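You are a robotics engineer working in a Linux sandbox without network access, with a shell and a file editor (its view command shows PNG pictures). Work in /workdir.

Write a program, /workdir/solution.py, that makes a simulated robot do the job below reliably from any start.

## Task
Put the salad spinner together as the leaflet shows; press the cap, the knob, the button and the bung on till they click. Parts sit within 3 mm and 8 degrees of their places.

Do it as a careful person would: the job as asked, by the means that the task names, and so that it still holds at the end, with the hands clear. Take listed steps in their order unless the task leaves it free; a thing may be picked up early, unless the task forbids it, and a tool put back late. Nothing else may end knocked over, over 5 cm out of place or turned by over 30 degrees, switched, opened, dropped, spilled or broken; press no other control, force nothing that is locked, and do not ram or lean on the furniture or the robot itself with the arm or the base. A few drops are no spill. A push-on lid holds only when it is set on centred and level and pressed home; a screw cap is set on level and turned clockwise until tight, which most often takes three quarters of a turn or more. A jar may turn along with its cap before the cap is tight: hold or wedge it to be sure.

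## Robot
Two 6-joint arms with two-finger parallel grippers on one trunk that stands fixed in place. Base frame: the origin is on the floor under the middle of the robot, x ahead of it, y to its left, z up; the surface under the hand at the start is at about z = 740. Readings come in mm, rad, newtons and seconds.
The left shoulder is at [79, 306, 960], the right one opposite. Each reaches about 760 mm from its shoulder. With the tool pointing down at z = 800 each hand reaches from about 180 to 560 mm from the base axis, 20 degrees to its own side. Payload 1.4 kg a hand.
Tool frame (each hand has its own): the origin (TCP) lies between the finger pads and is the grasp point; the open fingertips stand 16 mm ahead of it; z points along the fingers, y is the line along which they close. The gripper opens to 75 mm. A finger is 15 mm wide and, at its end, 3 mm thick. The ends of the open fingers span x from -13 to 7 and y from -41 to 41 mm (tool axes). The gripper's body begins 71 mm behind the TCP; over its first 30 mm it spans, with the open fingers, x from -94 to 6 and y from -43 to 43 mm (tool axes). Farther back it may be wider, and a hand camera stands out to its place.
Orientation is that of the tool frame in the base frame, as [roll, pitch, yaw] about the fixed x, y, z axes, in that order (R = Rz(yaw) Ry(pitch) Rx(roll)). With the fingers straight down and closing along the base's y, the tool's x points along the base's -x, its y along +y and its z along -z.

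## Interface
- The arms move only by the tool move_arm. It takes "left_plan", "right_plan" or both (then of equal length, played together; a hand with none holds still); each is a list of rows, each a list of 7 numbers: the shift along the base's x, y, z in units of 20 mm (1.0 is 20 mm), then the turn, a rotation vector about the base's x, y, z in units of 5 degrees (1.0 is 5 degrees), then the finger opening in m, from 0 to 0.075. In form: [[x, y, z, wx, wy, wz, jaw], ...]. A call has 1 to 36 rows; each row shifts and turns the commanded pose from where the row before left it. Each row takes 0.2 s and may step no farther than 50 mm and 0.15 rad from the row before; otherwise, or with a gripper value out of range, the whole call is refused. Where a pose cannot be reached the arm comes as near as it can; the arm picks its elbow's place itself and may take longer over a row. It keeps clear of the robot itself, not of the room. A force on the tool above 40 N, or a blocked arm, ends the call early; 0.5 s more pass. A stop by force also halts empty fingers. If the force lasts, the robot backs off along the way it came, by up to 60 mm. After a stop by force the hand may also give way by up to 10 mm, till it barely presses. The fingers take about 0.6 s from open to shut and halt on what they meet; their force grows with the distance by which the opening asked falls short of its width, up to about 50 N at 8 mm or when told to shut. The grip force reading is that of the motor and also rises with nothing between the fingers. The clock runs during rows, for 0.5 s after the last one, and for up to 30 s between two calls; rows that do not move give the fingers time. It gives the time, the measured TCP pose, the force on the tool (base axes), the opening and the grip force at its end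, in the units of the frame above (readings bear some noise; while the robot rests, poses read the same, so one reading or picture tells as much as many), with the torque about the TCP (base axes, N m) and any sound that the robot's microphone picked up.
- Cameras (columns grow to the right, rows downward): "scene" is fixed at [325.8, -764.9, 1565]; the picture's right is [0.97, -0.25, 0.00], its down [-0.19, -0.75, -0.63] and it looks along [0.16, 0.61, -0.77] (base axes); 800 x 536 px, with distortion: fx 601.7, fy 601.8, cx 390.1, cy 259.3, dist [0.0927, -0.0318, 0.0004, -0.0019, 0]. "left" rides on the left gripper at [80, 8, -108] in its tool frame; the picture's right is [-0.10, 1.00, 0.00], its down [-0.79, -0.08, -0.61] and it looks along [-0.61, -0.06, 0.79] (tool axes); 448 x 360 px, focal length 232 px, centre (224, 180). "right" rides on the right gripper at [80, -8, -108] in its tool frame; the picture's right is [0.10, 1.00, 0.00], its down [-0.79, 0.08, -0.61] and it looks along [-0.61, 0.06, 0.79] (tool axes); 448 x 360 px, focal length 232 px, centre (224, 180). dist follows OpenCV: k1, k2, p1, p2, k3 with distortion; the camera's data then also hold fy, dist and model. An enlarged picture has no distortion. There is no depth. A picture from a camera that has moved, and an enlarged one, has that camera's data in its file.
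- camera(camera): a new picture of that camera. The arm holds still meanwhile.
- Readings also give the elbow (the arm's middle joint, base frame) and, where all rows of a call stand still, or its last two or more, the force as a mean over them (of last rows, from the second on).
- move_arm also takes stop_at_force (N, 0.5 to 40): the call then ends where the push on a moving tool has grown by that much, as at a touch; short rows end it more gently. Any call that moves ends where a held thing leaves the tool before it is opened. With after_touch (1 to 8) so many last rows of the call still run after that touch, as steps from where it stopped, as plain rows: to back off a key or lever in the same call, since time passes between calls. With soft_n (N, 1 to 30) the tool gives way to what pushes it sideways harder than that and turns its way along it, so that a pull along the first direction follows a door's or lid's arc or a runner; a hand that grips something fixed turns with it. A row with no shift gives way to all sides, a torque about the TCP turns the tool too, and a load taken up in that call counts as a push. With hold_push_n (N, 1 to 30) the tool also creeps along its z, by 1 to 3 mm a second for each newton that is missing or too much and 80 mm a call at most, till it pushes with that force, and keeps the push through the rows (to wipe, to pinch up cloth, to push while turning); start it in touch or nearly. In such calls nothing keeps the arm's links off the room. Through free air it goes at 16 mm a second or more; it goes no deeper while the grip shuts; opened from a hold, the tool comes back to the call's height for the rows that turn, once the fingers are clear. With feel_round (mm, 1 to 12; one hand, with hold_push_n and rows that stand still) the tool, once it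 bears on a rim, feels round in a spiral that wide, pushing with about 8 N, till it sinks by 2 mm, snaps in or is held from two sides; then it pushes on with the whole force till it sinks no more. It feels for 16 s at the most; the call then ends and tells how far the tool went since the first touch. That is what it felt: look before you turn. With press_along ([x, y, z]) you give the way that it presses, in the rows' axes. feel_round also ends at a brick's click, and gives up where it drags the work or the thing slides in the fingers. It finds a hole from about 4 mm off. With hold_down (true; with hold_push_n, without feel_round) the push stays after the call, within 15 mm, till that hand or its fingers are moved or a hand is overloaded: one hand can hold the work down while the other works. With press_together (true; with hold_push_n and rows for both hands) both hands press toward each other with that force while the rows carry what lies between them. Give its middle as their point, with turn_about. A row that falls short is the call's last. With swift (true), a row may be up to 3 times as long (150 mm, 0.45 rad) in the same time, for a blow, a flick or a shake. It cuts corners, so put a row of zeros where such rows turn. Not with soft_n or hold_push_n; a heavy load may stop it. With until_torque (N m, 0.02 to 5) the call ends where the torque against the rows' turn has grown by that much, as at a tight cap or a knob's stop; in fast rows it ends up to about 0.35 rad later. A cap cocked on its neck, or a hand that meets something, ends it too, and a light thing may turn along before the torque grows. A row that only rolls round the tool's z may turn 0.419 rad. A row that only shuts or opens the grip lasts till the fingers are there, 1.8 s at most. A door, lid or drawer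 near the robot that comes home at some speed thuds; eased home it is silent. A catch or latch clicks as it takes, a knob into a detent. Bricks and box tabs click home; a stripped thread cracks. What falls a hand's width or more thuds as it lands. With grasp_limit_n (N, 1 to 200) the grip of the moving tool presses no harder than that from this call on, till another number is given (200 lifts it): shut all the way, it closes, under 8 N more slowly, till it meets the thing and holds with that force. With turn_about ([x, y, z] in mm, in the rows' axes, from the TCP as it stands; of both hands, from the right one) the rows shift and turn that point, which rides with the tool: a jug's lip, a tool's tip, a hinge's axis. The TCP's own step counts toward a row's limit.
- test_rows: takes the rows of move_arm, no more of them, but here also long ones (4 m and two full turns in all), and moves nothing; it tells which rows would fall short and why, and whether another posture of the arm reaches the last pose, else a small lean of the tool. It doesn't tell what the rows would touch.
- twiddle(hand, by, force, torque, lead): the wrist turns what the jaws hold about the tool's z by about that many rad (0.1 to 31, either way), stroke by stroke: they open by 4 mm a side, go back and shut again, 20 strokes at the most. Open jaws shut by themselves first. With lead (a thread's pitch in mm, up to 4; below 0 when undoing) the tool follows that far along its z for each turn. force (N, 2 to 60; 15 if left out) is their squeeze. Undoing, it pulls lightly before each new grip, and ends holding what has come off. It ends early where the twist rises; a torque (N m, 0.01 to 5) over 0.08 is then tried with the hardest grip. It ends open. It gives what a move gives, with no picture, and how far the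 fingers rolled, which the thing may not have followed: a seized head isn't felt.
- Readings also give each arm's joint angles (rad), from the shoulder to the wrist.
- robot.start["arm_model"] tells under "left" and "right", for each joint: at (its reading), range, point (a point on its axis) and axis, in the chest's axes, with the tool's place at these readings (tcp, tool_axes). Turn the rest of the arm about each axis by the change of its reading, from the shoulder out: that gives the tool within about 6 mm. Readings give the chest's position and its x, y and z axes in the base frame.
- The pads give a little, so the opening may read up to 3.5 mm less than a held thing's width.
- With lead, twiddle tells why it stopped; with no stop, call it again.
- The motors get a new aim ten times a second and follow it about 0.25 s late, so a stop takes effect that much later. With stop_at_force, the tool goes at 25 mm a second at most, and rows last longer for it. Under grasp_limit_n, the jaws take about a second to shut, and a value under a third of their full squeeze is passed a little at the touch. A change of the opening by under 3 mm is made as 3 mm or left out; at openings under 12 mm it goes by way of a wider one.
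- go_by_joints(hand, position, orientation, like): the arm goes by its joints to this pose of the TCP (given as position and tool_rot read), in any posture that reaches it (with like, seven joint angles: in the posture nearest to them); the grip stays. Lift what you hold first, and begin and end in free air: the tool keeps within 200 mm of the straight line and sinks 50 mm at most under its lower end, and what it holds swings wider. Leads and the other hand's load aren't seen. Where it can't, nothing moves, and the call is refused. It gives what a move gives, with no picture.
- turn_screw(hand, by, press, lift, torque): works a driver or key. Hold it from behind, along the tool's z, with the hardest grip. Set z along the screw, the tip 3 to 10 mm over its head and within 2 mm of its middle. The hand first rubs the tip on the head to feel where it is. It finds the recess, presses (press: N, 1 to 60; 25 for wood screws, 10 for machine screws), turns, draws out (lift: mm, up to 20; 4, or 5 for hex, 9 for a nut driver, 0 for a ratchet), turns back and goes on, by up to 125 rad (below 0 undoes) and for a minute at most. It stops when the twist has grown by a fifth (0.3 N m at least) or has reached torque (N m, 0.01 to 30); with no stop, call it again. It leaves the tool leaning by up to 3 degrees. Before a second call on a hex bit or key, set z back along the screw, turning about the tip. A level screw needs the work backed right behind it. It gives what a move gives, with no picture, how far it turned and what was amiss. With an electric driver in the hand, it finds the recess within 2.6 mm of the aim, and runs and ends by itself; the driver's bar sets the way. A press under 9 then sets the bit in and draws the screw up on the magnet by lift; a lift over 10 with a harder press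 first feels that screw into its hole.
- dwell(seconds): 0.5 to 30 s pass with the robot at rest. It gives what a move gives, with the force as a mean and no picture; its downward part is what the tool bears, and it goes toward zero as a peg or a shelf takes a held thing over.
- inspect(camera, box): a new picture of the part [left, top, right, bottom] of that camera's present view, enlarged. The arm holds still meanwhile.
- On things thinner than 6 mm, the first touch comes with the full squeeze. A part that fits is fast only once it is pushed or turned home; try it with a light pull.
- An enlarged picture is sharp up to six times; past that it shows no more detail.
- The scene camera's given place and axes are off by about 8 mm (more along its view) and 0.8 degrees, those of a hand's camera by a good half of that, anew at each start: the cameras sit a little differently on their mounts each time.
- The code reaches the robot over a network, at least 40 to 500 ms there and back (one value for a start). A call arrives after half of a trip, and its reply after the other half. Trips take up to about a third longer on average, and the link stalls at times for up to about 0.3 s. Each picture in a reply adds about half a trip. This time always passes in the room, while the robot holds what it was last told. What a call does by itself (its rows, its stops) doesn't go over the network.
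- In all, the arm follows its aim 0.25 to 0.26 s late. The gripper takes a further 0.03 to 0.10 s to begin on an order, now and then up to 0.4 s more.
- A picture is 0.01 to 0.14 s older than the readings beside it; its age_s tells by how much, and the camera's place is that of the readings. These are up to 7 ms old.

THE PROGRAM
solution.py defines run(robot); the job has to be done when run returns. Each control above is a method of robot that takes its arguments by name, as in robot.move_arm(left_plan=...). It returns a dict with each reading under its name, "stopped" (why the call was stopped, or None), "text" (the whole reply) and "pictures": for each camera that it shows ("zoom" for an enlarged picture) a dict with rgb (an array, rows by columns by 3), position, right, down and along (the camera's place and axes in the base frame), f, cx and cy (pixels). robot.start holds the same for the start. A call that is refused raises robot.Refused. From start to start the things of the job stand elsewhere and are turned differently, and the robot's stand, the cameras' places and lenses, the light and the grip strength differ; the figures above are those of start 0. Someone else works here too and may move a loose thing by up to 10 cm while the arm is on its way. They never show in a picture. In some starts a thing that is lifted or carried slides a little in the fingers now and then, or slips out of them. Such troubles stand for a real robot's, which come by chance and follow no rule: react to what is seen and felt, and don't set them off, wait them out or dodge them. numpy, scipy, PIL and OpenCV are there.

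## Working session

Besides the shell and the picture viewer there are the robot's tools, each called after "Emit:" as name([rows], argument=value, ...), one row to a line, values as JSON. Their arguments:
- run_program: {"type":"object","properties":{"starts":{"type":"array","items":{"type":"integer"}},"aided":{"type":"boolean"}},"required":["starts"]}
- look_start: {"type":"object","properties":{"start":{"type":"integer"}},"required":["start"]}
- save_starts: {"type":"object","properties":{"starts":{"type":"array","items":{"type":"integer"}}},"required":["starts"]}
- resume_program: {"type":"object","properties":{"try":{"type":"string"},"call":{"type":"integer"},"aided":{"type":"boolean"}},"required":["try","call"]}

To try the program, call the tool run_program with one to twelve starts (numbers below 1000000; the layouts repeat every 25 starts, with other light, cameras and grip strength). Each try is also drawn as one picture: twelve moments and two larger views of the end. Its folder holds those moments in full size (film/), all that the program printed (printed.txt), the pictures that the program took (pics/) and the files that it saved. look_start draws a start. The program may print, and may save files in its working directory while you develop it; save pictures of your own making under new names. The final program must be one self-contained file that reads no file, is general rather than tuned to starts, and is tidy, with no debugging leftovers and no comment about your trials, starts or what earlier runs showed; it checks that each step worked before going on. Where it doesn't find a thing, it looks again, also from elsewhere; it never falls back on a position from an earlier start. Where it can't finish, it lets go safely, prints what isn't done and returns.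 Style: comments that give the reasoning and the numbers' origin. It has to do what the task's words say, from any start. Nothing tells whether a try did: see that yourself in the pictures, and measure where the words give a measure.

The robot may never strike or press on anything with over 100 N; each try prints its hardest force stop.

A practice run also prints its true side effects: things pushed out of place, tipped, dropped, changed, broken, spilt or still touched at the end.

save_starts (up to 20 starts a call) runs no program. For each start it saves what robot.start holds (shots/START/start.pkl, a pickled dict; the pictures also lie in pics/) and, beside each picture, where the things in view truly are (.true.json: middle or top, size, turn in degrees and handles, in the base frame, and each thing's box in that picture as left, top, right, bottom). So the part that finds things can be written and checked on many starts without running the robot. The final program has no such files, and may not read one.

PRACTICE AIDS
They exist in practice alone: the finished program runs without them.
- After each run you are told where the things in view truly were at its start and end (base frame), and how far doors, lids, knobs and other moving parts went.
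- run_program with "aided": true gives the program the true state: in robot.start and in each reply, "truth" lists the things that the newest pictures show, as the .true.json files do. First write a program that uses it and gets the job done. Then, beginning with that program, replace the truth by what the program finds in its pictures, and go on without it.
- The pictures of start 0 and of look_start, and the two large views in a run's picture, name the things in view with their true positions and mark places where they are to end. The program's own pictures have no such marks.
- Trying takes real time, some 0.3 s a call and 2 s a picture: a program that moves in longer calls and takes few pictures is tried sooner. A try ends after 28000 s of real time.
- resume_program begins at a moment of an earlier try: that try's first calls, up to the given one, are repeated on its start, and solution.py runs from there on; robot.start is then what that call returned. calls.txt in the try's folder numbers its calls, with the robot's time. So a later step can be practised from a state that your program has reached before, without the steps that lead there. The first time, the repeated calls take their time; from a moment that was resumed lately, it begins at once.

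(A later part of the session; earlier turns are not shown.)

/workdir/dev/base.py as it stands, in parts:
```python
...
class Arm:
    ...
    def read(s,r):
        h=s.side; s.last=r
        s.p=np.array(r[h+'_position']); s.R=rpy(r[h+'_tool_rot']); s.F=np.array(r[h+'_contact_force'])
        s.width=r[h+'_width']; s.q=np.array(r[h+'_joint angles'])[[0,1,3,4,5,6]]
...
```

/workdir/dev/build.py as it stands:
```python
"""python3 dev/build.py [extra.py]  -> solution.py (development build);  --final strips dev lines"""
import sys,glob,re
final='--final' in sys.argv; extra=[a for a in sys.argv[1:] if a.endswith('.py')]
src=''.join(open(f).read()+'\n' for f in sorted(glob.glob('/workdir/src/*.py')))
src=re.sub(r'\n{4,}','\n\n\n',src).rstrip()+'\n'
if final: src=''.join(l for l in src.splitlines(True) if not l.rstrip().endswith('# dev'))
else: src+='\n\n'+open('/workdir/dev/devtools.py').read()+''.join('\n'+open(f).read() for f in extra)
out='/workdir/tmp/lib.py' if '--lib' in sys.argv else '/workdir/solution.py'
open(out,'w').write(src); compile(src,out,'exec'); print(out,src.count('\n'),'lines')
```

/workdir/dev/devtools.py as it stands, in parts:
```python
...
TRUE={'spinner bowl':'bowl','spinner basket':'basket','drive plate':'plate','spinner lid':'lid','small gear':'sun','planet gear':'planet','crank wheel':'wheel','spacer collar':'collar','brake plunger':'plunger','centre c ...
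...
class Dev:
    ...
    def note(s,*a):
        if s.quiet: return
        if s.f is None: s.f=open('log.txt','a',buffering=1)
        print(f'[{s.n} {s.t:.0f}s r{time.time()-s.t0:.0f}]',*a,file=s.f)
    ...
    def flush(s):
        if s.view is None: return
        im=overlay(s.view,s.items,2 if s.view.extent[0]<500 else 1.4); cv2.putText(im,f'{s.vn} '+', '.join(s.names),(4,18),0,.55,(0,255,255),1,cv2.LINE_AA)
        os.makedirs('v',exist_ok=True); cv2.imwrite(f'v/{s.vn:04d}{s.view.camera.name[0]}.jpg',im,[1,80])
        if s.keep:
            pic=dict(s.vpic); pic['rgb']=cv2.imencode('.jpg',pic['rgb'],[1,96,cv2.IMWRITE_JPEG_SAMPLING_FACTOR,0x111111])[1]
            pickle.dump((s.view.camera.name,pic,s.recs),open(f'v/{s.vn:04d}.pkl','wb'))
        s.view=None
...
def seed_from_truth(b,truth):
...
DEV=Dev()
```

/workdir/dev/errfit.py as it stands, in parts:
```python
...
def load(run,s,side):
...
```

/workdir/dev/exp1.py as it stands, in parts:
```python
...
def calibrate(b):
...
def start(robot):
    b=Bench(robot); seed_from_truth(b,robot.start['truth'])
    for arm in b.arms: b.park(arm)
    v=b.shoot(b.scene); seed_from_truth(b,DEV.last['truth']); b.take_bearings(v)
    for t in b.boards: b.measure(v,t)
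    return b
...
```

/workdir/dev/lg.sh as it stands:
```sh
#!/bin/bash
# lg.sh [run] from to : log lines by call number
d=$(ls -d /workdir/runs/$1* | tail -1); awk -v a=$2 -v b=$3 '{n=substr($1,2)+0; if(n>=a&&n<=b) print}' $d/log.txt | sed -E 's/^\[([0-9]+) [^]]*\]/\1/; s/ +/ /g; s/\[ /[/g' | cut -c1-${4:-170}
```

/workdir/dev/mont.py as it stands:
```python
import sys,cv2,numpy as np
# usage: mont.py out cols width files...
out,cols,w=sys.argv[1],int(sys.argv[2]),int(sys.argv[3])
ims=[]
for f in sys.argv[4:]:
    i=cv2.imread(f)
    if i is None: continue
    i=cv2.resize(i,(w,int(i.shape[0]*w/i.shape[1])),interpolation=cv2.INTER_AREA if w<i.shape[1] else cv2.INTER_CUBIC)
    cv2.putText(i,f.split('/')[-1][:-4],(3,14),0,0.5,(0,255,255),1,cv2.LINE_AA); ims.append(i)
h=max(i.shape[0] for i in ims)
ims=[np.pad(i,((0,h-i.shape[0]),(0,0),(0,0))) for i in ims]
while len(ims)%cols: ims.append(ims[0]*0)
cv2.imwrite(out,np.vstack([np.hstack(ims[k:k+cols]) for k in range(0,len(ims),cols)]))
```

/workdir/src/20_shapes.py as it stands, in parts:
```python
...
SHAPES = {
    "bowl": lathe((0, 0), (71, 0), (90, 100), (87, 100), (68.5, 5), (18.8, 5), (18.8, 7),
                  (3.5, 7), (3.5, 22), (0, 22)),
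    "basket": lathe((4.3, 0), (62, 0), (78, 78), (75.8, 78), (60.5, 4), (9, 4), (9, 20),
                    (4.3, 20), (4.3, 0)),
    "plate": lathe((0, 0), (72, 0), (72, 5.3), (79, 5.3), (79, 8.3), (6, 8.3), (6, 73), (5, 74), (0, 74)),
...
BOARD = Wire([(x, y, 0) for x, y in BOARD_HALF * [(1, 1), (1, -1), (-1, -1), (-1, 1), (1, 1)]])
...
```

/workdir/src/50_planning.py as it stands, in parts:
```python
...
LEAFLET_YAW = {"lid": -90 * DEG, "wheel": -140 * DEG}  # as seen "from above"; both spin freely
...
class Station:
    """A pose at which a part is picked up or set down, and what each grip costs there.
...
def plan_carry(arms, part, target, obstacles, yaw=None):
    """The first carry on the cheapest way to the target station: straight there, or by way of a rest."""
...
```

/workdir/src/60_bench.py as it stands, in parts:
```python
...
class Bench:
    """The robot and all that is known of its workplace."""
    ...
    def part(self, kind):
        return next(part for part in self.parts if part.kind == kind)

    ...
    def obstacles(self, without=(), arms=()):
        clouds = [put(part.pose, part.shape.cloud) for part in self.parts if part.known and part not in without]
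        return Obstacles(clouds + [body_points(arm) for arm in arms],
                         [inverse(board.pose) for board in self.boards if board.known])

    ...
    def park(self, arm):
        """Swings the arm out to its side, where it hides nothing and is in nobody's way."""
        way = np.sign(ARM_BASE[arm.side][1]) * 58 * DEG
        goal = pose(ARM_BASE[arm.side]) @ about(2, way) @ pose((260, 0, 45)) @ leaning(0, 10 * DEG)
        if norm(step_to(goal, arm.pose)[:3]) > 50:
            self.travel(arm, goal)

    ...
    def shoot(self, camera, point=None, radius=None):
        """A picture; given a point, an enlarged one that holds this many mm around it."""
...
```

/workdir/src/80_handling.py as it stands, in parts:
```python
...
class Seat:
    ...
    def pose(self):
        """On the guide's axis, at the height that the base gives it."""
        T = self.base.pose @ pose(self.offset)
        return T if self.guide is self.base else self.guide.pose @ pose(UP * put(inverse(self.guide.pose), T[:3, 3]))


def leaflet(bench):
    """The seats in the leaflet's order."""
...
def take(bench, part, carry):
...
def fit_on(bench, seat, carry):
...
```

View /workdir/tmp/leaf.png

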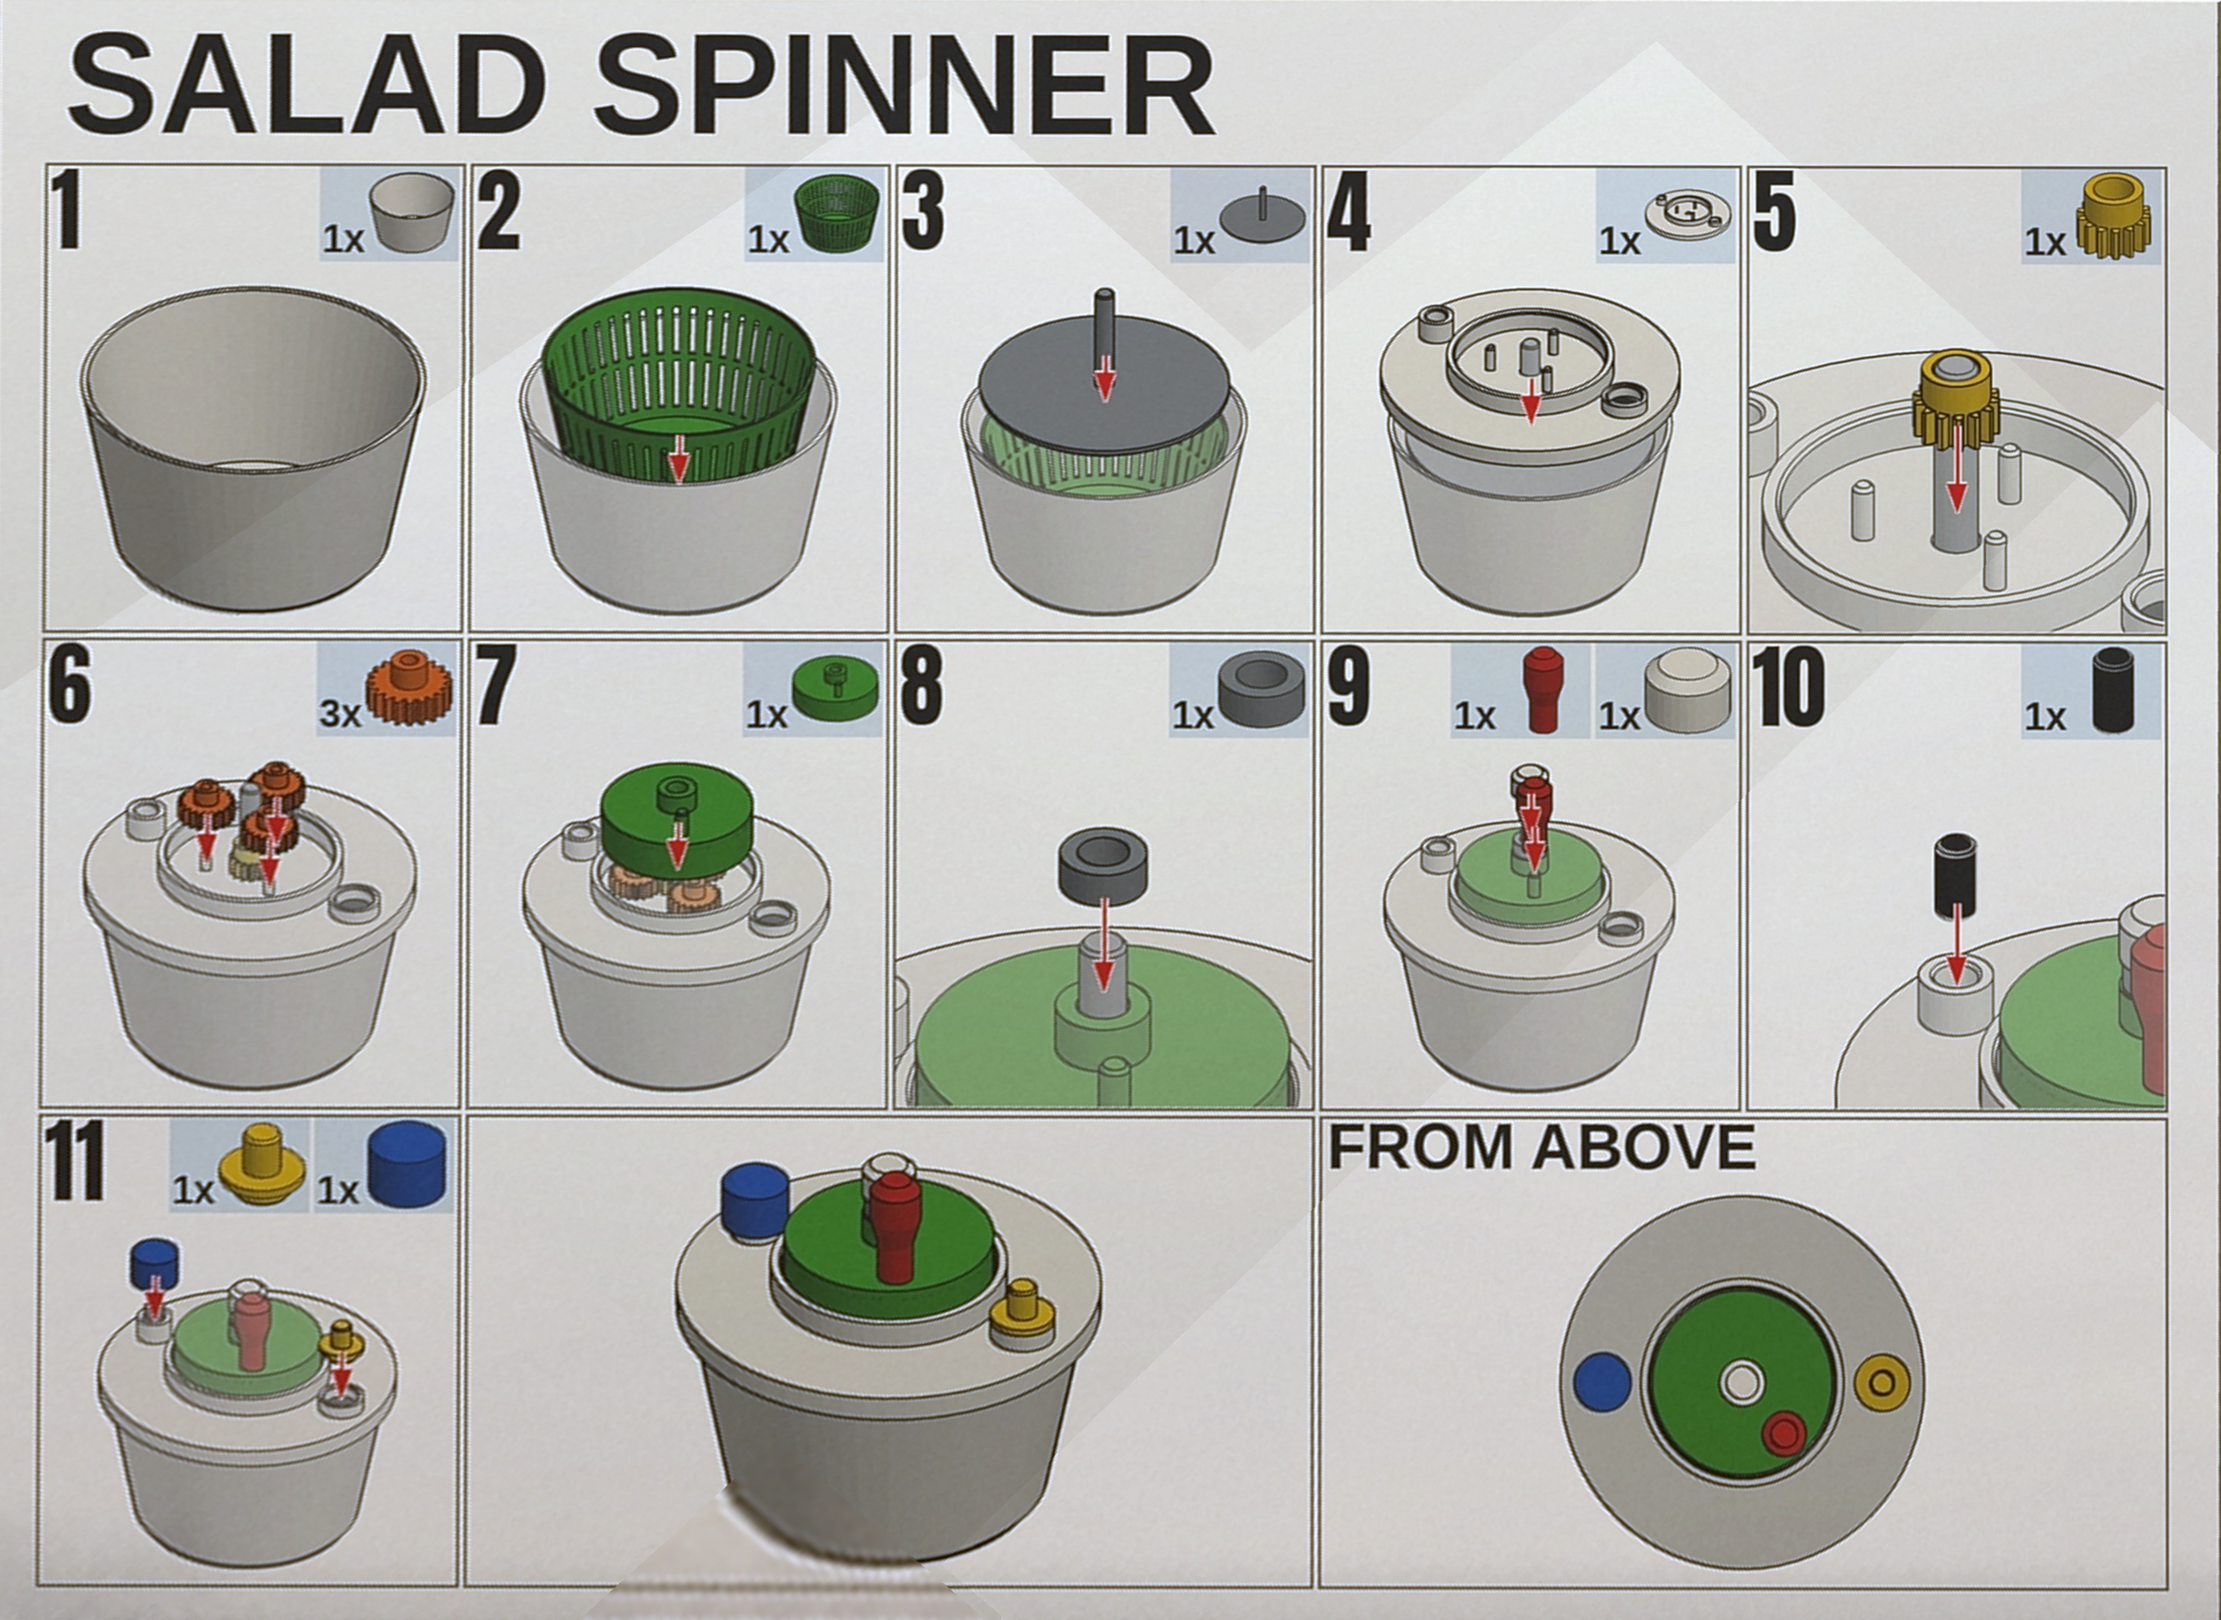

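```bash
cd /workdir; ls runs/010_start1 runs/010_start1/v | head -60; cat runs/010_start1/calls.txt | tail -8; python3 -c "
import json,glob
for f in glob.glob('shots/1/pics/*scene*.true.json'):
    for t in json.load(open(f))['things']: print(t)
"
```

```text
runs/010_start1:
calls.txt
film
film.png
log.txt
pics
printed.txt
solution.py
v

runs/010_start1/v:
0003.pkl
0003s.jpg
0006.pkl
0006l.jpg
0007.pkl
0007l.jpg
0010.pkl
0010l.jpg
0011.pkl
0011l.jpg
0013.pkl
0013l.jpg
0017.pkl
0017r.jpg
0018.pkl
0018r.jpg
0021.pkl
0021r.jpg
0022.pkl
0022r.jpg
0024.pkl
0024r.jpg
0026.pkl
0026r.jpg
0030.pkl
0030l.jpg
23 41.8 s move_arm
24 42.1 s camera
25 45.8 s move_arm
26 46.1 s camera
27 50.9 s move_arm
28 56.8 s move_arm
29 57.0 s camera
30 57.5 s inspect
{'name': 'spinner bowl', 'centre': [508.0, 40.0, 790.0], 'size': [180.0, 180.0, 100.0], 'yaw': -90.0, 'tilt': 0, 'foot_top_z': [740.0, 840.0], 'box': [349, 183, 458, 285]}
{'name': 'spinner basket', 'centre': [586.0, 380.0, 787.0], 'size': [156.0, 156.0, 78.0], 'yaw': -90.0, 'tilt': 0, 'foot_top_z': [748.0, 826.0], 'box': [388, 100, 460, 167]}
{'name': 'drive plate', 'centre': [430.0, 256.0, 785.0], 'size': [158.0, 158.0, 74.0], 'yaw': -90.0, 'tilt': 0, 'foot_top_z': [748.0, 822.0], 'box': [348, 154, 392, 195]}
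{'name': 'spinner lid', 'centre': [570.0, -283.0, 761.0], 'size': [190.0, 190.0, 27.0], 'yaw': -90.0, 'tilt': 0, 'foot_top_z': [748.0, 775.0], 'box': [403, 351, 547, 480]}
{'name': 'small gear', 'centre': [617.0, -115.0, 757.0], 'size': [20.0, 20.0, 19.0], 'yaw': 20.0, 'tilt': 0, 'foot_top_z': [748.0, 767.0], 'box': [474, 305, 490, 323]}
{'name': 'planet gear', 'centre': [573.0, -128.0, 757.0], 'size': [29.0, 29.0, 19.0], 'yaw': -90.0, 'tilt': 0, 'foot_top_z': [748.0, 767.0], 'box': [444, 313, 466, 333]}
{'name': 'planet gear', 'centre': [498.0, -118.0, 757.0], 'size': [29.0, 29.0, 19.0], 'yaw': -8.0, 'tilt': 0, 'foot_top_z': [748.0, 767.0], 'box': [396, 311, 418, 331]}
{'name': 'planet gear', 'centre': [428.0, -91.0, 757.0], 'size': [29.0, 29.0, 19.0], 'yaw': 43.0, 'tilt': 0, 'foot_top_z': [748.0, 767.0], 'box': [350, 301, 371, 321]}
{'name': 'crank wheel', 'centre': [386.0, -325.0, 768.0], 'size': [94.0, 94.0, 41.0], 'yaw': 119.0, 'tilt': 0, 'foot_top_z': [748.0, 789.0], 'box': [298, 408, 375, 487]}
{'name': 'spacer collar', 'centre': [433.0, -208.0, 752.0], 'size': [22.0, 22.0, 9.0], 'yaw': -90.0, 'tilt': 0, 'foot_top_z': [748.0, 757.0], 'box': [361, 363, 376, 380]}
{'name': 'brake plunger', 'centre': [623.0, 69.0, 751.0], 'size': [12.0, 12.0, 23.0], 'yaw': 112.0, 'tilt': 0, 'foot_top_z': [740.0, 763.0], 'box': [460, 233, 468, 247]}
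{'name': 'centre cap', 'centre': [373.0, -142.0, 755.0], 'size': [24.0, 24.0, 15.0], 'yaw': -52.0, 'tilt': 0, 'foot_top_z': [748.0, 763.0], 'box': [318, 329, 334, 347]}
{'name': 'crank knob', 'centre': [638.0, 160.0, 754.0], 'size': [23.0, 23.0, 49.0], 'yaw': -140.0, 'tilt': 99, 'foot_top_z': [735.0, 774.0], 'box': [452, 197, 474, 220]}
{'name': 'brake button', 'centre': [453.0, 428.0, 759.0], 'size': [30.0, 30.0, 23.0], 'yaw': -90.0, 'tilt': 0, 'foot_top_z': [748.0, 771.0], 'box': [353, 132, 366, 146]}
{'name': 'bung', 'centre': [367.0, 460.0, 759.0], 'size': [29.0, 29.0, 23.0], 'yaw': -176.0, 'tilt': 0, 'foot_top_z': [748.0, 771.0]}
{'name': 'gear board', 'centre': [508.0, -238.0, 744.0], 'size': [300.0, 335.0, 8.0], 'yaw': -90.0, 'tilt': 0, 'foot_top_z': [740.0, 748.0], 'box': [300, 303, 575, 507]}
```

```bash
cd /workdir; cat >> dev/devtools.py <<'EOF'
class _P(pickle.Pickler):
    def persistent_id(s,o):
        if o is s.robot: return 'robot'
        if o is BOARD: return 'BOARD'
        for k,v in SHAPES.items():
            if o is v: return 'shape:'+k
        if isinstance(o,type) and globals().get(o.__name__) is o and o.__module__==Bench.__module__: return 'class:'+o.__name__
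class _U(pickle.Unpickler):
    def persistent_load(s,p):
        if p=='robot': return s.robot
        if p=='BOARD': return BOARD
        k,n=p.split(':'); return SHAPES[n] if k=='shape' else globals()[n]
def checkpoint(b,tag,extra=None):
    os.makedirs('ck',exist_ok=True)
    with open(f'ck/{DEV.n:04d}_{tag}.pkl','wb') as f:
        p=_P(f); p.robot=b.robot; p.dump((b,DEV.n,extra))
def restore(robot,path):
    import glob
    with open(sorted(glob.glob('/workdir/runs/'+path))[0],'rb') as f:
        u=_U(f); u.robot=robot; b,DEV.n,extra=u.load()
    return b,extra
def truth_of(kind):
    return [(t['centre'],t.get('tilt'),t.get('foot_top_z')) for t in getattr(DEV,'newest',[]) if TRUE.get(t['name'])==kind]
EOF
cat > dev/exp2.py <<'EOF'
exec(open('/workdir/dev/exp1.py').read().split('def run(')[0])
RESUME=None; STOP='lid'
def run(robot):
    if RESUME: b,first=restore(robot,RESUME)
    else:
        first=0
        b=start(robot); calibrate(b); seed_from_truth(b,DEV.newest)
        if not b.boards[1].known:
            B=b.boards[0].local; b.boards[1].local=pose((0,556*np.sign(b.part('bowl').pose[1,3]-B[1,3]),0))@B; b.boards[1].known=True
    try:
        for i,seat in enumerate(leaflet(b)):
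            p=seat.part
            if i<first or p.kind in('knob','plunger'): continue
            checkpoint(b,p.kind,i)
            for attempt in range(2):
                ob=b.obstacles([p]); st=Station(seat.pose,ob,seat.rise,seat.drops)
                c=plan_carry(b.arms,p,st,ob,LEAFLET_YAW.get(p.kind))
                DEV.note('=====',p.name,c.arm.side,'lean',np.degrees(np.arctan2(-c.take[2,0],-c.take[2,2])),'w',c.grip.width,'drop',c.drop,'cost',c.cost)
                try: take(b,p,c); break
                except Trouble as e:
                    DEV.note('trouble',e)
                    if attempt: raise
                    b.park(c.arm); b.shoot(b.scene); p.known=False; seed_from_truth(b,DEV.newest)
            fit_on(b,seat,c)
            DEV.note('truth',truth_of(p.kind),truth_of('bowl'))
            if p.kind==STOP: break
    finally: DEV.flush()
EOF
python3 dev/build.py dev/exp2.py
```

```text
/workdir/solution.py 1429 lines
```

Emit:
run_program(starts=[1], aided=true)

```text
start 1: the program ran to its end; ended at 230 s after 164 calls; force stops 3, the hardest at 45 N; side effects: none; picture: runs/011_start1/film.png
truly, at the start (base frame, mm): spinner bowl middle [508.0, 40.0, 790.0], turned -90.0 degrees; spinner basket middle [586.0, 380.0, 787.0], turned -90.0 degrees; drive plate middle [430.0, 256.0, 785.0], turned -90.0 degrees; spinner lid middle [570.0, -283.0, 761.0], turned -90.0 degrees; small gear middle [617.0, -115.0, 757.0], turned 20.0 degrees; planet gear middle [573.0, -128.0, 757.0], turned -90.0 degrees; planet gear middle [498.0, -118.0, 757.0], turned -8.0 degrees; planet gear middle [428.0, -91.0, 757.0], turned 43.0 degrees; crank wheel middle [386.0, -325.0, 768.0], turned 119.0 degrees; spacer collar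 middle [433.0, -208.0, 752.0], turned -90.0 degrees; brake plunger middle [623.0, 69.0, 751.0], turned 112.0 degrees; centre cap middle [373.0, -142.0, 755.0], turned -52.0 degrees; crank knob middle [638.0, 160.0, 754.0], turned -140.0 degrees; brake button middle [453.0, 428.0, 759.0], turned -90.0 degrees; bung middle [367.0, 460.0, 759.0], turned -176.0 degrees; gear board middle [508.0, -238.0, 744.0], turned -90.0 degrees
truly, at the end (base frame, mm): spinner bowl middle [508.0, 40.0, 790.0], turned -90.0 degrees; spinner basket middle [514.0, 43.0, 809.0], turned -124.0 degrees; drive plate middle [517.0, 37.0, 883.0], turned -110.0 degrees; spinner lid middle [515.0, 39.0, 861.0], turned -91.0 degrees; small gear middle [617.0, -115.0, 757.0], turned 20.0 degrees; planet gear middle [573.0, -128.0, 757.0], turned -90.0 degrees; planet gear middle [498.0, -118.0, 757.0], turned -8.0 degrees; planet gear middle [428.0, -91.0, 757.0], turned 43.0 degrees; crank wheel middle [386.0, -325.0, 768.0], turned 119.0 degrees; spacer collar middle [433.0, -208.0, 752.0], turned -90.0 degrees; brake plunger middle [623.0, 69.0, 751.0], turned 112.0 degrees; centre cap middle [373.0, -142.0, 755.0], turned -52.0 degrees; crank knob middle [638.0, 160.0, 754.0], turned -140.0 degrees; brake button middle [453.0, 428.0, 759.0], turned -90.0 degrees; bung middle [367.0, 460.0, 759.0], turned -176.0 degrees; gear board middle [508.0, -238.0, 744.0], turned -90.0 degrees
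```

```bash
cd /workdir; dev/lg.sh 011 31 85 190
```

```text
31 fit scene px2.4 basket m0.78 n653 s2.8 ok d [0.1 -1. -0. ] [-0.11 0.38 0. ]
32 move l 9 [1.51 1.01 -78.03] -> [583.6 383.7 788.7] F [-0.4 0.4 1.2] w 35.9 0.1 
33 fit left px1.7 basket m0.77 n450 s2.3 ok d [-1.15 -0.19 -0.14] [0.54 0.07 0.03]
34 move l 2 [-1.38 -1.29 -8.33] -> [582.2 383.2 780.2] F [-0.7 -0.8 1.1] w 35.9 0.2 
35 move l 1 [0.82 -0.67 -2.72] -> [580.8 382.7 774.8] F [2.8 0.4 3.5] w 35.9 0.0 
36 move l 1 [2.3 -0.14 2.79] -> [586.8 383. 779.7] F [-4.4 0.3 0.3] w 35.9 0.0 
37 move l 2 [-3.74 -0.73 -1.77] -> [585.2 382.6 778.5] F [-3.3 -1.3 1.5] w 35.9 0.0 
37 at grasp, off [-2.12 -0.35 -0.69 -0.22 0.58 -0.05]
38 move l 2 [0. 0. 0.] -> [586.1 382.8 778.3] F [-4.6 -1. 1. ] w 16.7 57.0 
39 move l 3 [0. 0. 22.] -> [582.8 382.5 792.6] F [1.3 0.3 -1.4] w 16.7 56.6 
40 fit left px1.8 basket m0.78 n429 s0.7 ok d [-0.87 -0.05 0.3 ] [0.21 0.71 -0.01]
40 in hand [3.21 0.08 -0.68 -0.3 0.65 0.11]
41 move l 22 [-78.17 -350.14 88.77] -> [500.5 31.2 886. ] F [1.7 0. -0.2] w 16.7 56.7 
42 fit left px1.2 bowl m0.62 n169 s6.1 ok d [1.49 -0.58 2.33] [-0.02 -0.09 -0.02]
42 fit left px0.5 lid m0.26 n149 s0.7 BAD d [0.58 -0.03 0.78] [-0.1 -0.03 0.1 ]
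43 fit left px1.2 bowl m0.63 n169 s0.7 ok d [-0.1 -0.15 0.37] [-0.01 0.07 0.01]
43 fit left px1.8 basket m0.75 n431 s0.0 ok d [-0.06 0.02 0.04] [-0.04 0.01 0. ]
43 seen at [-0.29 -6.01 105.21] slant 0.9 doubt 0.42
44 fit scene px2.5 bowl m0.58 n537 s3.4 ok d [-0.56 -0.72 0.47] [-0.04 0.24 0.05]
44 fit scene px2.6 basket m0.71 n513 s2.7 ok d [0.37 -0.51 -0.2 ] [0.44 0.25 0.03]
44 seen at [-0. -5.77 105.03] slant 1.1 doubt 0.35
45 move l 10 [5.34 0.17 -84.06] -> [509.2 30.3 804.7] F [0.1 -0.2 0.3] w 16.5 56.7 
45 steer 21.0: at [1.7 2.01 24.68] slant 0.2 doubt 0.90 lag [0.88 0.63 -2.4 -0.07 -0.77 -0.03]
46 move r 22 [234.04 416.05 -26.95] -> [432.2 -96.8 976.2] F [0. 0. 1.] w 75.0 0.1 
47 fit right px0.4 plate m0.81 n52 s1.4 ok d [0.09 1.62 2.14] [0.23 -0.07 0.04]
47 fit right px0.6 bowl m0.69 n165 s1.1 ok d [0.35 0.55 -1.07] [0.14 0.09 0.03]
48 move l 2 [-2.42 1.88 -5.56] -> [508.6 30.6 803.1] F [0.1 -1. 11.5] w 16.5 57.2 
48 steer 18.5: at [1.34 1.88 22.83] slant 1.1 doubt 0.94 lag [-0.94 2.21 -6.36 0.41 0.15 -0.07]
49 fit left px1.7 bowl m0.63 n151 s7.4 ok d [-1.79 -1.28 0.2 ] [-0.28 0. 0.01]
49 fit left px1.8 basket m0.79 n344 s0.3 ok d [-0.16 0.08 0.06] [-0.19 -0.03 0. ]
49 seen at [0.21 3.47 22.45] slant 1.2 doubt 0.30
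50 fit scene px2.6 bowl m0.70 n522 s2.5 ok d [-0.31 -0.36 0.54] [-0.01 0.18 0.03]
50 fit scene px2.6 basket m0.70 n410 s3.0 ok d [0.07 0.05 0.73] [-0.08 0.07 -0. ]
50 seen at [0.01 3.53 22.77] slant 1.2 doubt 0.25
51 fit right px1.4 bowl m0.75 n396 s2.1 ok d [0.39 0.31 -0.96] [0.16 0.03 0.02]
51 fit right px1.5 basket m0.76 n303 s0.9 ok d [0.1 -0.41 0.32] [0.1 -0.14 0.01]
51 seen at [0.1 3.58 22.84] slant 1.3 doubt 0.24
52 move l 2 [-3.1 -0.14 -5.78] -> [508.6 30.2 801.5] F [-4.9 2.9 14.5] w 16.5 56.8 
52 steer 17.0: at [0.03 3.42 21.66] slant 0.5 doubt 0.38 lag [-4.04 2.47 -10.55 0.76 0.67 -0.01]
53 fit left px1.7 bowl m0.78 n150 s3.3 ok d [-0.29 -0.4 -0.45] [-0.25 -0.03 0.07]
53 fit left px1.8 basket m0.79 n348 s0.1 ok d [-0.08 0.06 0.01] [-0.09 0.02 -0.01]
53 seen at [-0.14 3.67 21.97] slant 0.5 doubt 0.23
54 fit scene px2.6 bowl m0.71 n521 s0.9 ok d [-0.15 -0.24 0.33] [0.01 0.13 0.03]
54 fit scene px2.6 basket m0.69 n407 s2.9 ok d [0.12 -0.01 0.64] [-0.18 0.01 -0.03]
54 seen at [-0.21 3.77 22.22] slant 0.5 doubt 0.22
55 fit right px1.4 bowl m0.74 n402 s0.4 ok d [0.14 0.21 -0.29] [0.07 0.01 0.01]
55 fit right px1.5 basket m0.73 n303 s1.1 ok d [0.18 -0.19 0.36] [-0. -0.07 -0. ]
55 seen at [-0.15 3.82 22.32] slant 0.6 doubt 0.21
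56 move l 2 [-3.83 -0.1 -5.82] -> [507.3 28.5 800.7] F [-1. 0.6 21. ] w 16.5 56.7 
56 steer 16.5: at [0.94 2.97 21.15] slant 1.2 doubt 0.39 lag [-6.57 4.07 -15.56 1.07 1.23 0.16]
57 move l 2 [-2.52 0.71 -4.6 ] -> [506.5 28.3 799.5] F [-3.7 2.4 24.7] w 16.5 56.8 
57 steer 16.5: at [1.11 2.16 20. ] slant 1.1 doubt 0.45 lag [-8.29 4.98 -18.96 1.51 2.24 0.2 ]
58 move l 1 [-1.7 0.94 -3.45] -> [506.5 28. 798.4] F [-5.7 3.2 27.7] w 16.5 57.2 
58 steer 16.5: at [1.09 2.04 19.08] slant 0.4 doubt 0.48 lag [-9.99 6.22 -21.31 1.73 2.6 0.25]
59 move l 1 [-2.03 1.12 -2.58] -> [505. 29.3 796.3] F [-2.4 1.9 28.3] w 16.5 56.7 
59 steer 16.5: at [0.06 0.25 17.06] slant 0.3 doubt 0.49 lag [-10.51 6.04 -21.79 1.57 2.48 0.2 ]
60 move l 1 [-0.25 0.07 -3.06] -> [504.5 29.2 794. ] F [-2.7 2.8 28.8] w 16.5 56.9 
60 steer 14.0: at [-0.05 -0.13 14.78] slant 0.3 doubt 0.50 lag [-10.27 6.21 -22.55 1.57 2.48 0.2 ]
61 move l 1 [0.12 -0.05 -3.28] -> [504.3 29.8 791.1] F [-4.4 3.3 29.6] w 16.5 57.1 
61 steer 11.5: at [-0.3 -0.59 11.95] slant 0.2 doubt 0.52 lag [-9.94 5.56 -22.93 1.53 2.37 0.2 ]
62 move l 2 [0.58 -0.31 -3.95] -> [505.2 28.7 789.7] F [-7.7 4.4 33.9] w 16.3 57.5 
62 steer 8.0: at [0.63 0.49 10.54] slant 0.3 doubt 0.54 lag [-10.26 6.35 -25.49 1.57 2.48 0.09]
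63 move l 3 [-0.49 0.64 -10.54] -> [509.4 26.7 800.5] F [-4.1 2.4 14.8] w 16.3 56.8 stopped in row 3 (left hand): the force on the tool passed its limit at 45 N (the readings are from after 
63 steer 0.0: at [3.33 4.96 20.9 ] slant 1.5 doubt 0.63 lag [0. 0. 0. 0. 0. 0.]
64 fit left px1.8 bowl m0.69 n135 s9.7 ok d [-1.12 -1.66 -0.37] [-0.16 0.14 -0. ]
64 fit left px1.8 basket m0.20 n347 s0.1 BAD d [-0.01 0.01 -0.07] [0.03 -0.02 0. ]
64 seen at [2.15 6.36 21.32] slant 1.7 doubt 0.31
65 fit scene px2.6 bowl m0.70 n515 s0.4 ok d [-0.07 -0.14 0.22] [0.03 0.11 0.02]
65 fit scene px2.6 basket m0.34 n407 s0.1 BAD d [0.04 -0.02 -0.02] [0.01 0.11 -0.01]
65 seen at [2.15 6.37 21.31] slant 1.7 doubt 0.31
66 fit right px1.4 bowl m0.72 n398 s1.1 ok d [-0.31 0.49 -0.07] [0.06 -0.01 0.01]
66 fit right px1.5 basket m0.30 n300 s0.1 BAD d [0.1 -0.11 0.07] [0.05 0.1 -0.02]
66 seen at [2.16 6.37 21.31] slant 1.7 doubt 0.31
67 move l 2 [0. 0. 0.] -> [510. 27.1 798.1] F [-4.4 2.4 10.9] w 26.0 0.1 
68 move l 14 [0. 0. 113.] -> [506.5 30.3 897.3] F [2.3 -1.5 -1. ] w 26.4 0.0 
69 fit left px1.4 bowl m0.44 n292 s8.5 BAD d [2.44 -1. 0.92] [0. -0.17 0.03]
69 fit left px1.4 basket m0.22 n399 s0.4 BAD d [0.24 -0.41 0.84] [0.01 0.05 -0.01]
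69 seen at [-0. 0. -0.] slant 0.0 doubt 0.40
70 fit scene px2.6 bowl m0.65 n575 s0.3 ok d [-0.05 -0.11 0.17] [0.03 0.09 0.02]
70 fit scene px2.6 basket m0.33 n391 s0.7 BAD d [-0.2 0.07 0.03] [0.37 -0.17 0. ]
70 seen at [-0. -0. 0.] slant 0.0 doubt 0.40
71 fit right px1.4 bowl m0.65 n502 s0.7 ok d [-0.25 0.24 0.09] [0.05 -0.06 0. ]
71 fit right px1.4 basket m0.30 n323 s0.5 BAD d [0.02 -0.06 1.14] [0.12 -0.27 -0. ]
71 seen at [-0. -0. -0.] slant 0.0 doubt 0.40
71 seated basket [-0. 0. -0. 0. -0. -30.33]
71 truth [([516.0, 38.0, 809.0], 3, [765.0, 853.0])] [([508.0, 40.0, 790.0], 0, [740.0, 840.0])]
71 ===== plate left lean 25.000000000000004 w 12 drop 0.0 cost 0.22922133638427877
72 move r 22 [-231.32 -415.33 26.17] -> [201.4 -509.2 1001.3] F [1.8 -1.6 0.5] w 75.0 0.1 
73 move l 10 [-82.1 228.9 -49.89] -> [420. 258.8 852.6] F [0.4 -0.3 1.1] w 30.4 0.0 
74 fit left px0.7 basket m0.54 n107 s33.5 BAD d [1.73 -0.54 14.2 ] [-0.2 -0.46 0.1 ]
74 fit left px0.7 bowl m0.77 n136 s2.9 ok d [-2.09 -0.17 -1.68] [-0.05 0.04 -0.1 ]
75 fit left px1.7 plate m0.87 n254 s6.0 ok d [-1.23 -1.01 -0.8 ] [0.02 0.1 0.17]
76 fit scene px2.4 plate m0.79 n356 s3.0 ok d [-0.09 -0.75 -0.15] [0.01 0.16 0. ]
77 move l 3 [5.17 -3.24 -28.5 ] -> [425.4 254.9 823.4] F [-0.4 0.3 1.6] w 30.4 0.0 
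78 fit left px1.9 plate m0.85 n279 s2.8 ok d [-0.04 -1. 0.16] [0.07 -0.02 -0.01]
79 move l 2 [-1.8 -0.81 -7.11] -> [423.8 254.3 816.9] F [-0.2 0.6 1. ] w 30.4 0.0 
80 move l 1 [1.45 -0.43 -3.06] -> [424.6 253.5 813.4] F [-2.5 1.1 0. ] w 30.4 0.1 
81 move l 1 [0.62 0.4 0.38] -> [425.5 254. 814. ] F [-1.5 0.3 0.6] w 30.4 0.0 
81 at grasp, off [-0.2 0.49 -0.17 0.04 0.19 0.26]
82 move l 2 [0. 0. 0.] -> [428.2 253.1 814.9] F [1.3 -0.5 0.3] w 10.8 56.7 
83 move l 3 [0. 0. 22.] -> [429. 253.5 833.2] F [-0.1 0.1 -2.4] w 10.8 57.2 
84 fit left px1.9 plate m0.86 n244 s1.6 ok d [-1.38 0.45 -0.31] [0.1 0.46 -0. ]
84 in hand [1.88 0.15 -0.33 -0.01 0.46 0. ]
85 move l 18 [68.2 -219.49 77.47] -> [494.1 36.7 915.2] F [2.3 -1.3 6.4] w 10.8 56.8 
```

```bash
cd /workdir; dev/lg.sh 011 86 170 170 | grep -v ' fit '; grep -h "stopped" runs/011_start1/log.txt | cut -c100-600 | head -3; cd runs/011_start1/v; python3 /workdir/dev/mont.py /workdir/tmp/m.png 3 640 0033l.jpg 0043l.jpg 0049l.jpg 0050s.jpg 0051r.jpg 0069l.jpg
```

```text
87 seen at [1.76 -12.36 27.14] slant 2.1 doubt 1.30
88 seen at [2.13 -11.8 26.44] slant 2.4 doubt 1.25
89 move l 2 [9.32 -2.57 -15.23] -> [503.3 32.5 912.3] F [-3. 1.4 20.3] w 11.0 56.6 
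89 steer 11.3: at [1.25 1.65 22.65] slant 1.2 doubt 1.10 lag [7.55 -2.65 -5.14 -0.62 -0.56 0.22]
90 move r 21 [280.01 417.62 -48.88] -> [479.4 -95.8 954.2] F [0.7 0.5 1. ] w 75.0 0.1 
92 move l 6 [-5.9 5.19 -13.72] -> [509.9 29.3 908.3] F [-4.7 2.1 25.5] w 10.8 57.0 
92 steer 8.8: at [1.32 10.37 18.44] slant 2.5 doubt 1.31 lag [-4.94 5.74 -14.86 1.89 2.83 0.46]
93 seen at [1.37 10.55 18.71] slant 2.6 doubt 1.32
94 seen at [1.37 10.55 18.71] slant 2.6 doubt 1.32
95 seen at [1.37 10.55 18.71] slant 2.6 doubt 1.32
96 move l 6 [-6.24 4.95 -11.07] -> [510. 30.1 901.8] F [-8.3 4.2 28.3] w 10.8 56.6 
96 steer 7.3: at [0.71 8.88 12.27] slant 1.5 doubt 1.26 lag [-11.29 9.89 -19.43 3.04 3.89 0.46]
97 seen at [0.94 8.98 12.07] slant 1.5 doubt 1.26
98 seen at [0.94 8.98 12.07] slant 1.5 doubt 1.26
99 seen at [0.94 8.98 12.07] slant 1.5 doubt 1.26
100 move l 3 [-6.25 4.24 -5.11] -> [508. 28.9 901.4] F [-2.6 1.4 32.4] w 10.8 57.2 
100 steer 6.8: at [1.85 8.18 11.79] slant 1.9 doubt 1.25 lag [-15.53 15.33 -24.14 4.3 5.22 0.65]
101 move l 3 [-4.72 4.38 -4.77] -> [507.5 30. 899.7] F [-4.1 3.2 37.6] w 10.8 56.8 
101 steer 6.8: at [1.85 6.75 10.2 ] slant 1.5 doubt 1.21 lag [-19.75 18.61 -27.21 5.51 6.16 0.63]
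102 move l 2 [-3.84 3.85 -3.24] -> [507.5 30.4 899.2] F [-6.5 3.5 34.9] w 10.8 57.2 
102 steer 6.8: at [1.64 6.24 9.79] slant 1.2 doubt 1.20 lag [-23.59 22.06 -29.95 6.39 6.96 0.56]
103 move l 2 [-3.74 3.6 -2.86] -> [511.7 28.1 912.5] F [-3.7 2.4 13.7] w 10.8 57.4 stopped in row 2 (left hand): the force on the tool passed its limit at 40 N (the readi
103 steer 6.8: at [1.55 13.43 22.56] slant 3.3 doubt 1.49 lag [0. 0. 0. 0. 0. 0.]
104 move l 8 [-8.07 6.09 -17.78] -> [510.2 29.4 905.2] F [-6. 2.2 26.5] w 10.8 56.8 
104 steer 4.3: at [1.3 10.57 15.49] slant 2.6 doubt 1.37 lag [-6.57 4.79 -10.48 1.68 1.91 0.11]
105 move l 6 [-6.42 4.84 -13.36] -> [509.6 29.6 900.7] F [-5.2 4.2 36.8] w 10.8 56.9 
105 steer 1.8: at [1.26 9.44 11.14] slant 2.1 doubt 1.32 lag [-12.38 9.43 -19.34 3.1 3.46 0.16]
106 move l 6 [-5.86 4.47 -10.88] -> [512. 27.5 912.9] F [-3.9 1.8 16.1] w 10.8 56.7 stopped in row 4 (left hand): the force on the tool passed its limit at 42 N (the read
106 steer 0.0: at [1.2 14.26 22.97] slant 3.6 doubt 1.54 lag [0. 0. 0. 0. 0. 0.]
107 seen at [1.59 14.33 23.09] slant 3.6 doubt 1.55
108 seen at [1.59 14.33 23.09] slant 3.6 doubt 1.55
109 seen at [1.59 14.33 23.09] slant 3.6 doubt 1.55
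110 move l 2 [0. 0. 0.] -> [510.9 28.9 902.5] F [-0.2 0.4 1.5] w 19.8 0.0 
111 move l 7 [0. 0. 40.] -> [511. 28. 937.] F [-0.5 0.7 -0.7] w 19.8 0.1 
112 seen at [0. 0. -0.] slant 0.0 doubt 0.40
113 seen at [0. 0. -0.] slant 0.0 doubt 0.40
114 seen at [0. 0. -0.] slant 0.0 doubt 0.40
114 seated plate [0. 0. -0. 0. -0. 9.17]
114 truth [([516.0, 38.0, 883.0], 7, [835.0, 930.0])] [([508.0, 40.0, 790.0], 0, [740.0, 840.0])]
114 ===== lid right lean 35.00000000000002 w 5 drop 0.0 cost 0.4891237743910339
115 move l 23 [-313.31 510.51 67.76] -> [193.5 539. 1006.9] F [0.3 0.3 0.5] w 19.8 0.0 
116 move r 11 [100.09 -239.39 -155.77] -> [577.3 -338. 798.4] F [-2.2 -0.3 0.8] w 22.6 0.0 
120 move r 2 [4.86 7.9 -17.5 ] -> [579.9 -330. 781.7] F [0.2 0.6 2.2] w 22.6 0.1 
122 move r 2 [0.23 0.47 -8.94] -> [581.9 -328.6 772.7] F [-2.8 0.2 1.2] w 22.6 0.1 
123 move r 1 [0.5 -0.78 -1.78] -> [583.6 -328.9 771.9] F [0.2 -0.5 0.9] w 22.6 0.1 
124 move r 1 [-1.12 -0.59 -1.05] -> [583. -329. 770.4] F [0.4 0.7 1.7] w 22.6 0.1 
125 move r 1 [-0.52 -0.57 0.44] -> [583.4 -330.1 771.1] F [-2.4 1.2 0.4] w 22.6 0.1 
125 at grasp, off [-0.97 -0.74 -0.27 -0.01 0.35 -0.38]
126 move r 2 [0. 0. 0.] -> [583.6 -328.6 770.6] F [-2.5 0. 2.3] w 4.6 57.3 
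127 move r 3 [0. 0. 22.] -> [582.7 -329.8 785.9] F [0.3 0.4 -3.1] w 4.6 57.0 
128 in hand [0.83 -0.01 -0.64 -0.22 0.42 0.56]
129 move r 25 [-63.06 312.03 129.28] -> [524.6 -11.7 927.8] F [0.7 0.3 8.9] w 4.8 57.0 
131 seen at [-3.62 1.24 74.37] slant 1.6 doubt 2.40
132 seen at [-3.62 1.24 74.36] slant 1.6 doubt 2.40
133 move r 2 [-2.6 -2.13 -12.95] -> [519.2 -14. 910. ] F [-0.7 -0.7 -1. ] w 4.6 57.0 
133 steer 60.0: at [1.39 -2.79 54.69] slant 0.9 doubt 2.27 lag [1.91 -1.54 -2.07 -1.33 -1. 1.31]
134 move l 20 [289.09 -423.09 -14.95] -> [484.5 117.2 991.8] F [0.5 1.3 0.6] w 74.5 0.1 
136 move r 3 [5.38 4.49 5.78] -> [518.3 -16.8 909.5] F [1. -0.4 0.2] w 4.6 56.6 
136 steer 57.5: at [4.7 -2.42 53.18] slant 1.4 doubt 2.27 lag [8.19 5.75 4.22 0.8 -2.67 1.33]
137 seen at [6.2 -2.16 54.21] slant 1.0 doubt 0.84
138 seen at [6.16 -2. 53.06] slant 0.9 doubt 0.83
139 seen at [6.09 -1.98 52.68] slant 0.9 doubt 0.82
140 move r 2 [3.99 5.37 4.06] -> [526.6 -8.8 916.6] F [-4.7 -4.7 -1.7] w 4.6 56.9 
140 steer 56.0: at [-4.5 2.94 59.76] slant 1.6 doubt 0.98 lag [3.88 3.12 1.17 -0.36 -1.51 1.34]
141 seen at [-3.51 2.56 59.79] slant 1.3 doubt 0.89
142 seen at [-3.39 3.18 59.76] slant 1.3 doubt 0.80
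143 seen at [-3.39 3.21 59.77] slant 1.3 doubt 0.79
144 move r 2 [-3.79 -1.5 -3.57] -> [523. -10.2 914.6] F [0.4 -0.7 -0.5] w 4.6 56.9 
144 steer 55.5: at [-1.18 0.61 56.8 ] slant 0.2 doubt 0.84 lag [3.7 3.02 -0.4 -0.29 -1.45 1.34]
145 move r 1 [-1.01 -0.88 -1.29] -> [520. -12.2 910.8] F [2.1 1. -0.2] w 4.6 56.9 
145 steer 55.5: at [1.99 -1.62 52.54] slant 0.5 doubt 0.83 lag [5.69 4.14 2.11 0.23 -1.98 1.3 ]
146 move r 1 [2.27 1.27 2.94] -> [524.1 -9.6 915.2] F [-4.7 -3.8 -2.7] w 4.6 56.9 
146 steer 55.5: at [-2.23 1.23 57.33] slant 0.2 doubt 0.89 lag [3.85 2.8 0.65 -0.21 -1.42 1.4 ]
147 move r 1 [-1.98 -1.63 -1.81] -> [520.1 -13.3 909.9] F [3.8 2.3 -0.1] w 4.6 57.0 
147 steer 55.5: at [2.6 -2.01 51.49] slant 0.9 doubt 0.89 lag [5.87 4.88 4.14 0.43 -2.34 1.33]
148 move r 1 [2.47 1.4 1.14] -> [518.9 -13.9 907.5] F [5.6 3.3 -1.5] w 4.6 57.2 
148 steer 53.0: at [3.76 -2.64 49.01] slant 0.9 doubt 0.90 lag [9.54 6.88 7.68 1.05 -3.01 1.39]
149 move r 2 [3.48 2.22 1.08] -> [522.5 -11.8 909.7] F [-1.2 -1.3 -2.4] w 4.6 56.7 
149 steer 50.5: at [-0.02 -0.16 51.72] slant 0.1 doubt 0.91 lag [9.42 7. 6.56 1.07 -3.03 1.45]
150 move r 2 [0.1 -0.1 -4.72] -> [523.6 -11.7 907.1] F [2.7 1.9 1. ] w 4.4 56.8 
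150 steer 47.0: at [-0.83 0.67 49.19] slant 0.2 doubt 0.91 lag [8.42 6.8 4.44 0.98 -2.82 1.56]
151 move r 3 [-1.01 -0.57 -10.18] -> [523.5 -12. 897.9] F [1.1 0.6 -0.2] w 4.4 56.7 
151 steer 39.0: at [-0.6 0.88 40.14] slant 0.3 doubt 0.89 lag [7.51 6.53 3.46 0.85 -2.75 1.5 ]
152 move r 3 [-1.1 -0.27 -9.13] -> [521.2 -12.9 887.5] F [1.1 1.2 -1. ] w 4.4 57.0 
152 steer 31.0: at [1.37 -0.46 29.65] slant 0.2 doubt 0.88 lag [8.71 7.15 4.73 0.98 -2.82 1.45]
153 move r 2 [0.89 1.08 -6.66] -> [523.8 -11.6 883.9] F [0. -0.2 -0.7] w 4.4 57.6 
153 steer 23.0: at [-1.23 1.25 26.3 ] slant 0.6 doubt 0.89 lag [7. 6.93 1.67 0.74 -2.48 1.44]
154 move r 3 [-1.7 -0.73 -11.29] -> [520.1 -12.2 872.8] F [0.2 -0.8 3.6] w 4.4 57.7 
154 steer 15.0: at [1.67 -0.86 15.02] slant 0.2 doubt 0.90 lag [9. 6.8 1.48 0.92 -2.91 1.27]
155 move r 3 [1.36 1.2 -8.04] -> [525.1 -8.2 869.8] F [-5.1 -3.8 6.7] w 4.6 57.1 
155 steer 7.0: at [-4.5 2.34 12.71] slant 1.4 doubt 1.00 lag [5.36 4. -3.56 0.22 -1.83 1.28]
156 move r 6 [-3.29 -3.01 -12.24] -> [527.6 -12.5 864.7] F [-3.5 -3.3 14.3] w 4.8 56.9 
156 steer 0.0: at [-2.35 5.17 6.78] slant 1.7 doubt 0.99 lag [-0.43 5.29 -10.7 0.38 -0.03 1.38]
157 seen at [-1.38 5.76 6.79] slant 1.9 doubt 0.82
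158 seen at [-1.38 5.76 6.79] slant 1.9 doubt 0.82
159 seen at [-1.38 5.76 6.79] slant 1.9 doubt 0.82
160 move r 2 [0. 0. 0.] -> [529.8 -12.2 862.3] F [-5.3 -5.5 8.8] w 12.5 0.0 
161 move r 10 [0. 0. 70.] -> [527.1 -10.9 920.2] F [-0.4 -0.3 -1. ] w 12.7 0.0 
162 seen at [0. 0. -0.] slant 0.0 doubt 0.66
163 seen at [0. 0. 0.] slant 0.0 doubt 0.66
164 seen at [0. 0. 0.] slant 0.0 doubt 0.66
164 seated lid [-0.96 0.43 -0.01 -0.28 -0.36 -2.77]
164 truth [([515.0, 39.0, 861.0], 9, [826.0, 896.0])] [([508.0, 40.0, 790.0], 0, [740.0, 840.0])]
  stopped in row 3 (left hand): the force on the tool passed its limit at 45 N (the readings are from after the stop); the commanded pose is now the measured one stopped in row 3 (left hand): the force on the tool passed its limit at 45 N (the readings are from after the stop); the commanded pose is now the measured one
 stopped in row 2 (left hand): the force on the tool passed its limit at 40 N (the readings are from after the stop); the commanded pose is now the measured one stopped in row 2 (left hand): the force on the tool passed its limit at 40 N (the readings are from after the stop); the commanded pose is now the measured one
.7  stopped in row 4 (left hand): the force on the tool passed its limit at 42 N (the readings are from after the stop); the commanded pose is now the measured one stopped in row 4 (left hand): the force on the tool passed its limit at 42 N (the readings are from after the stop); the commanded pose is now the measured one
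```

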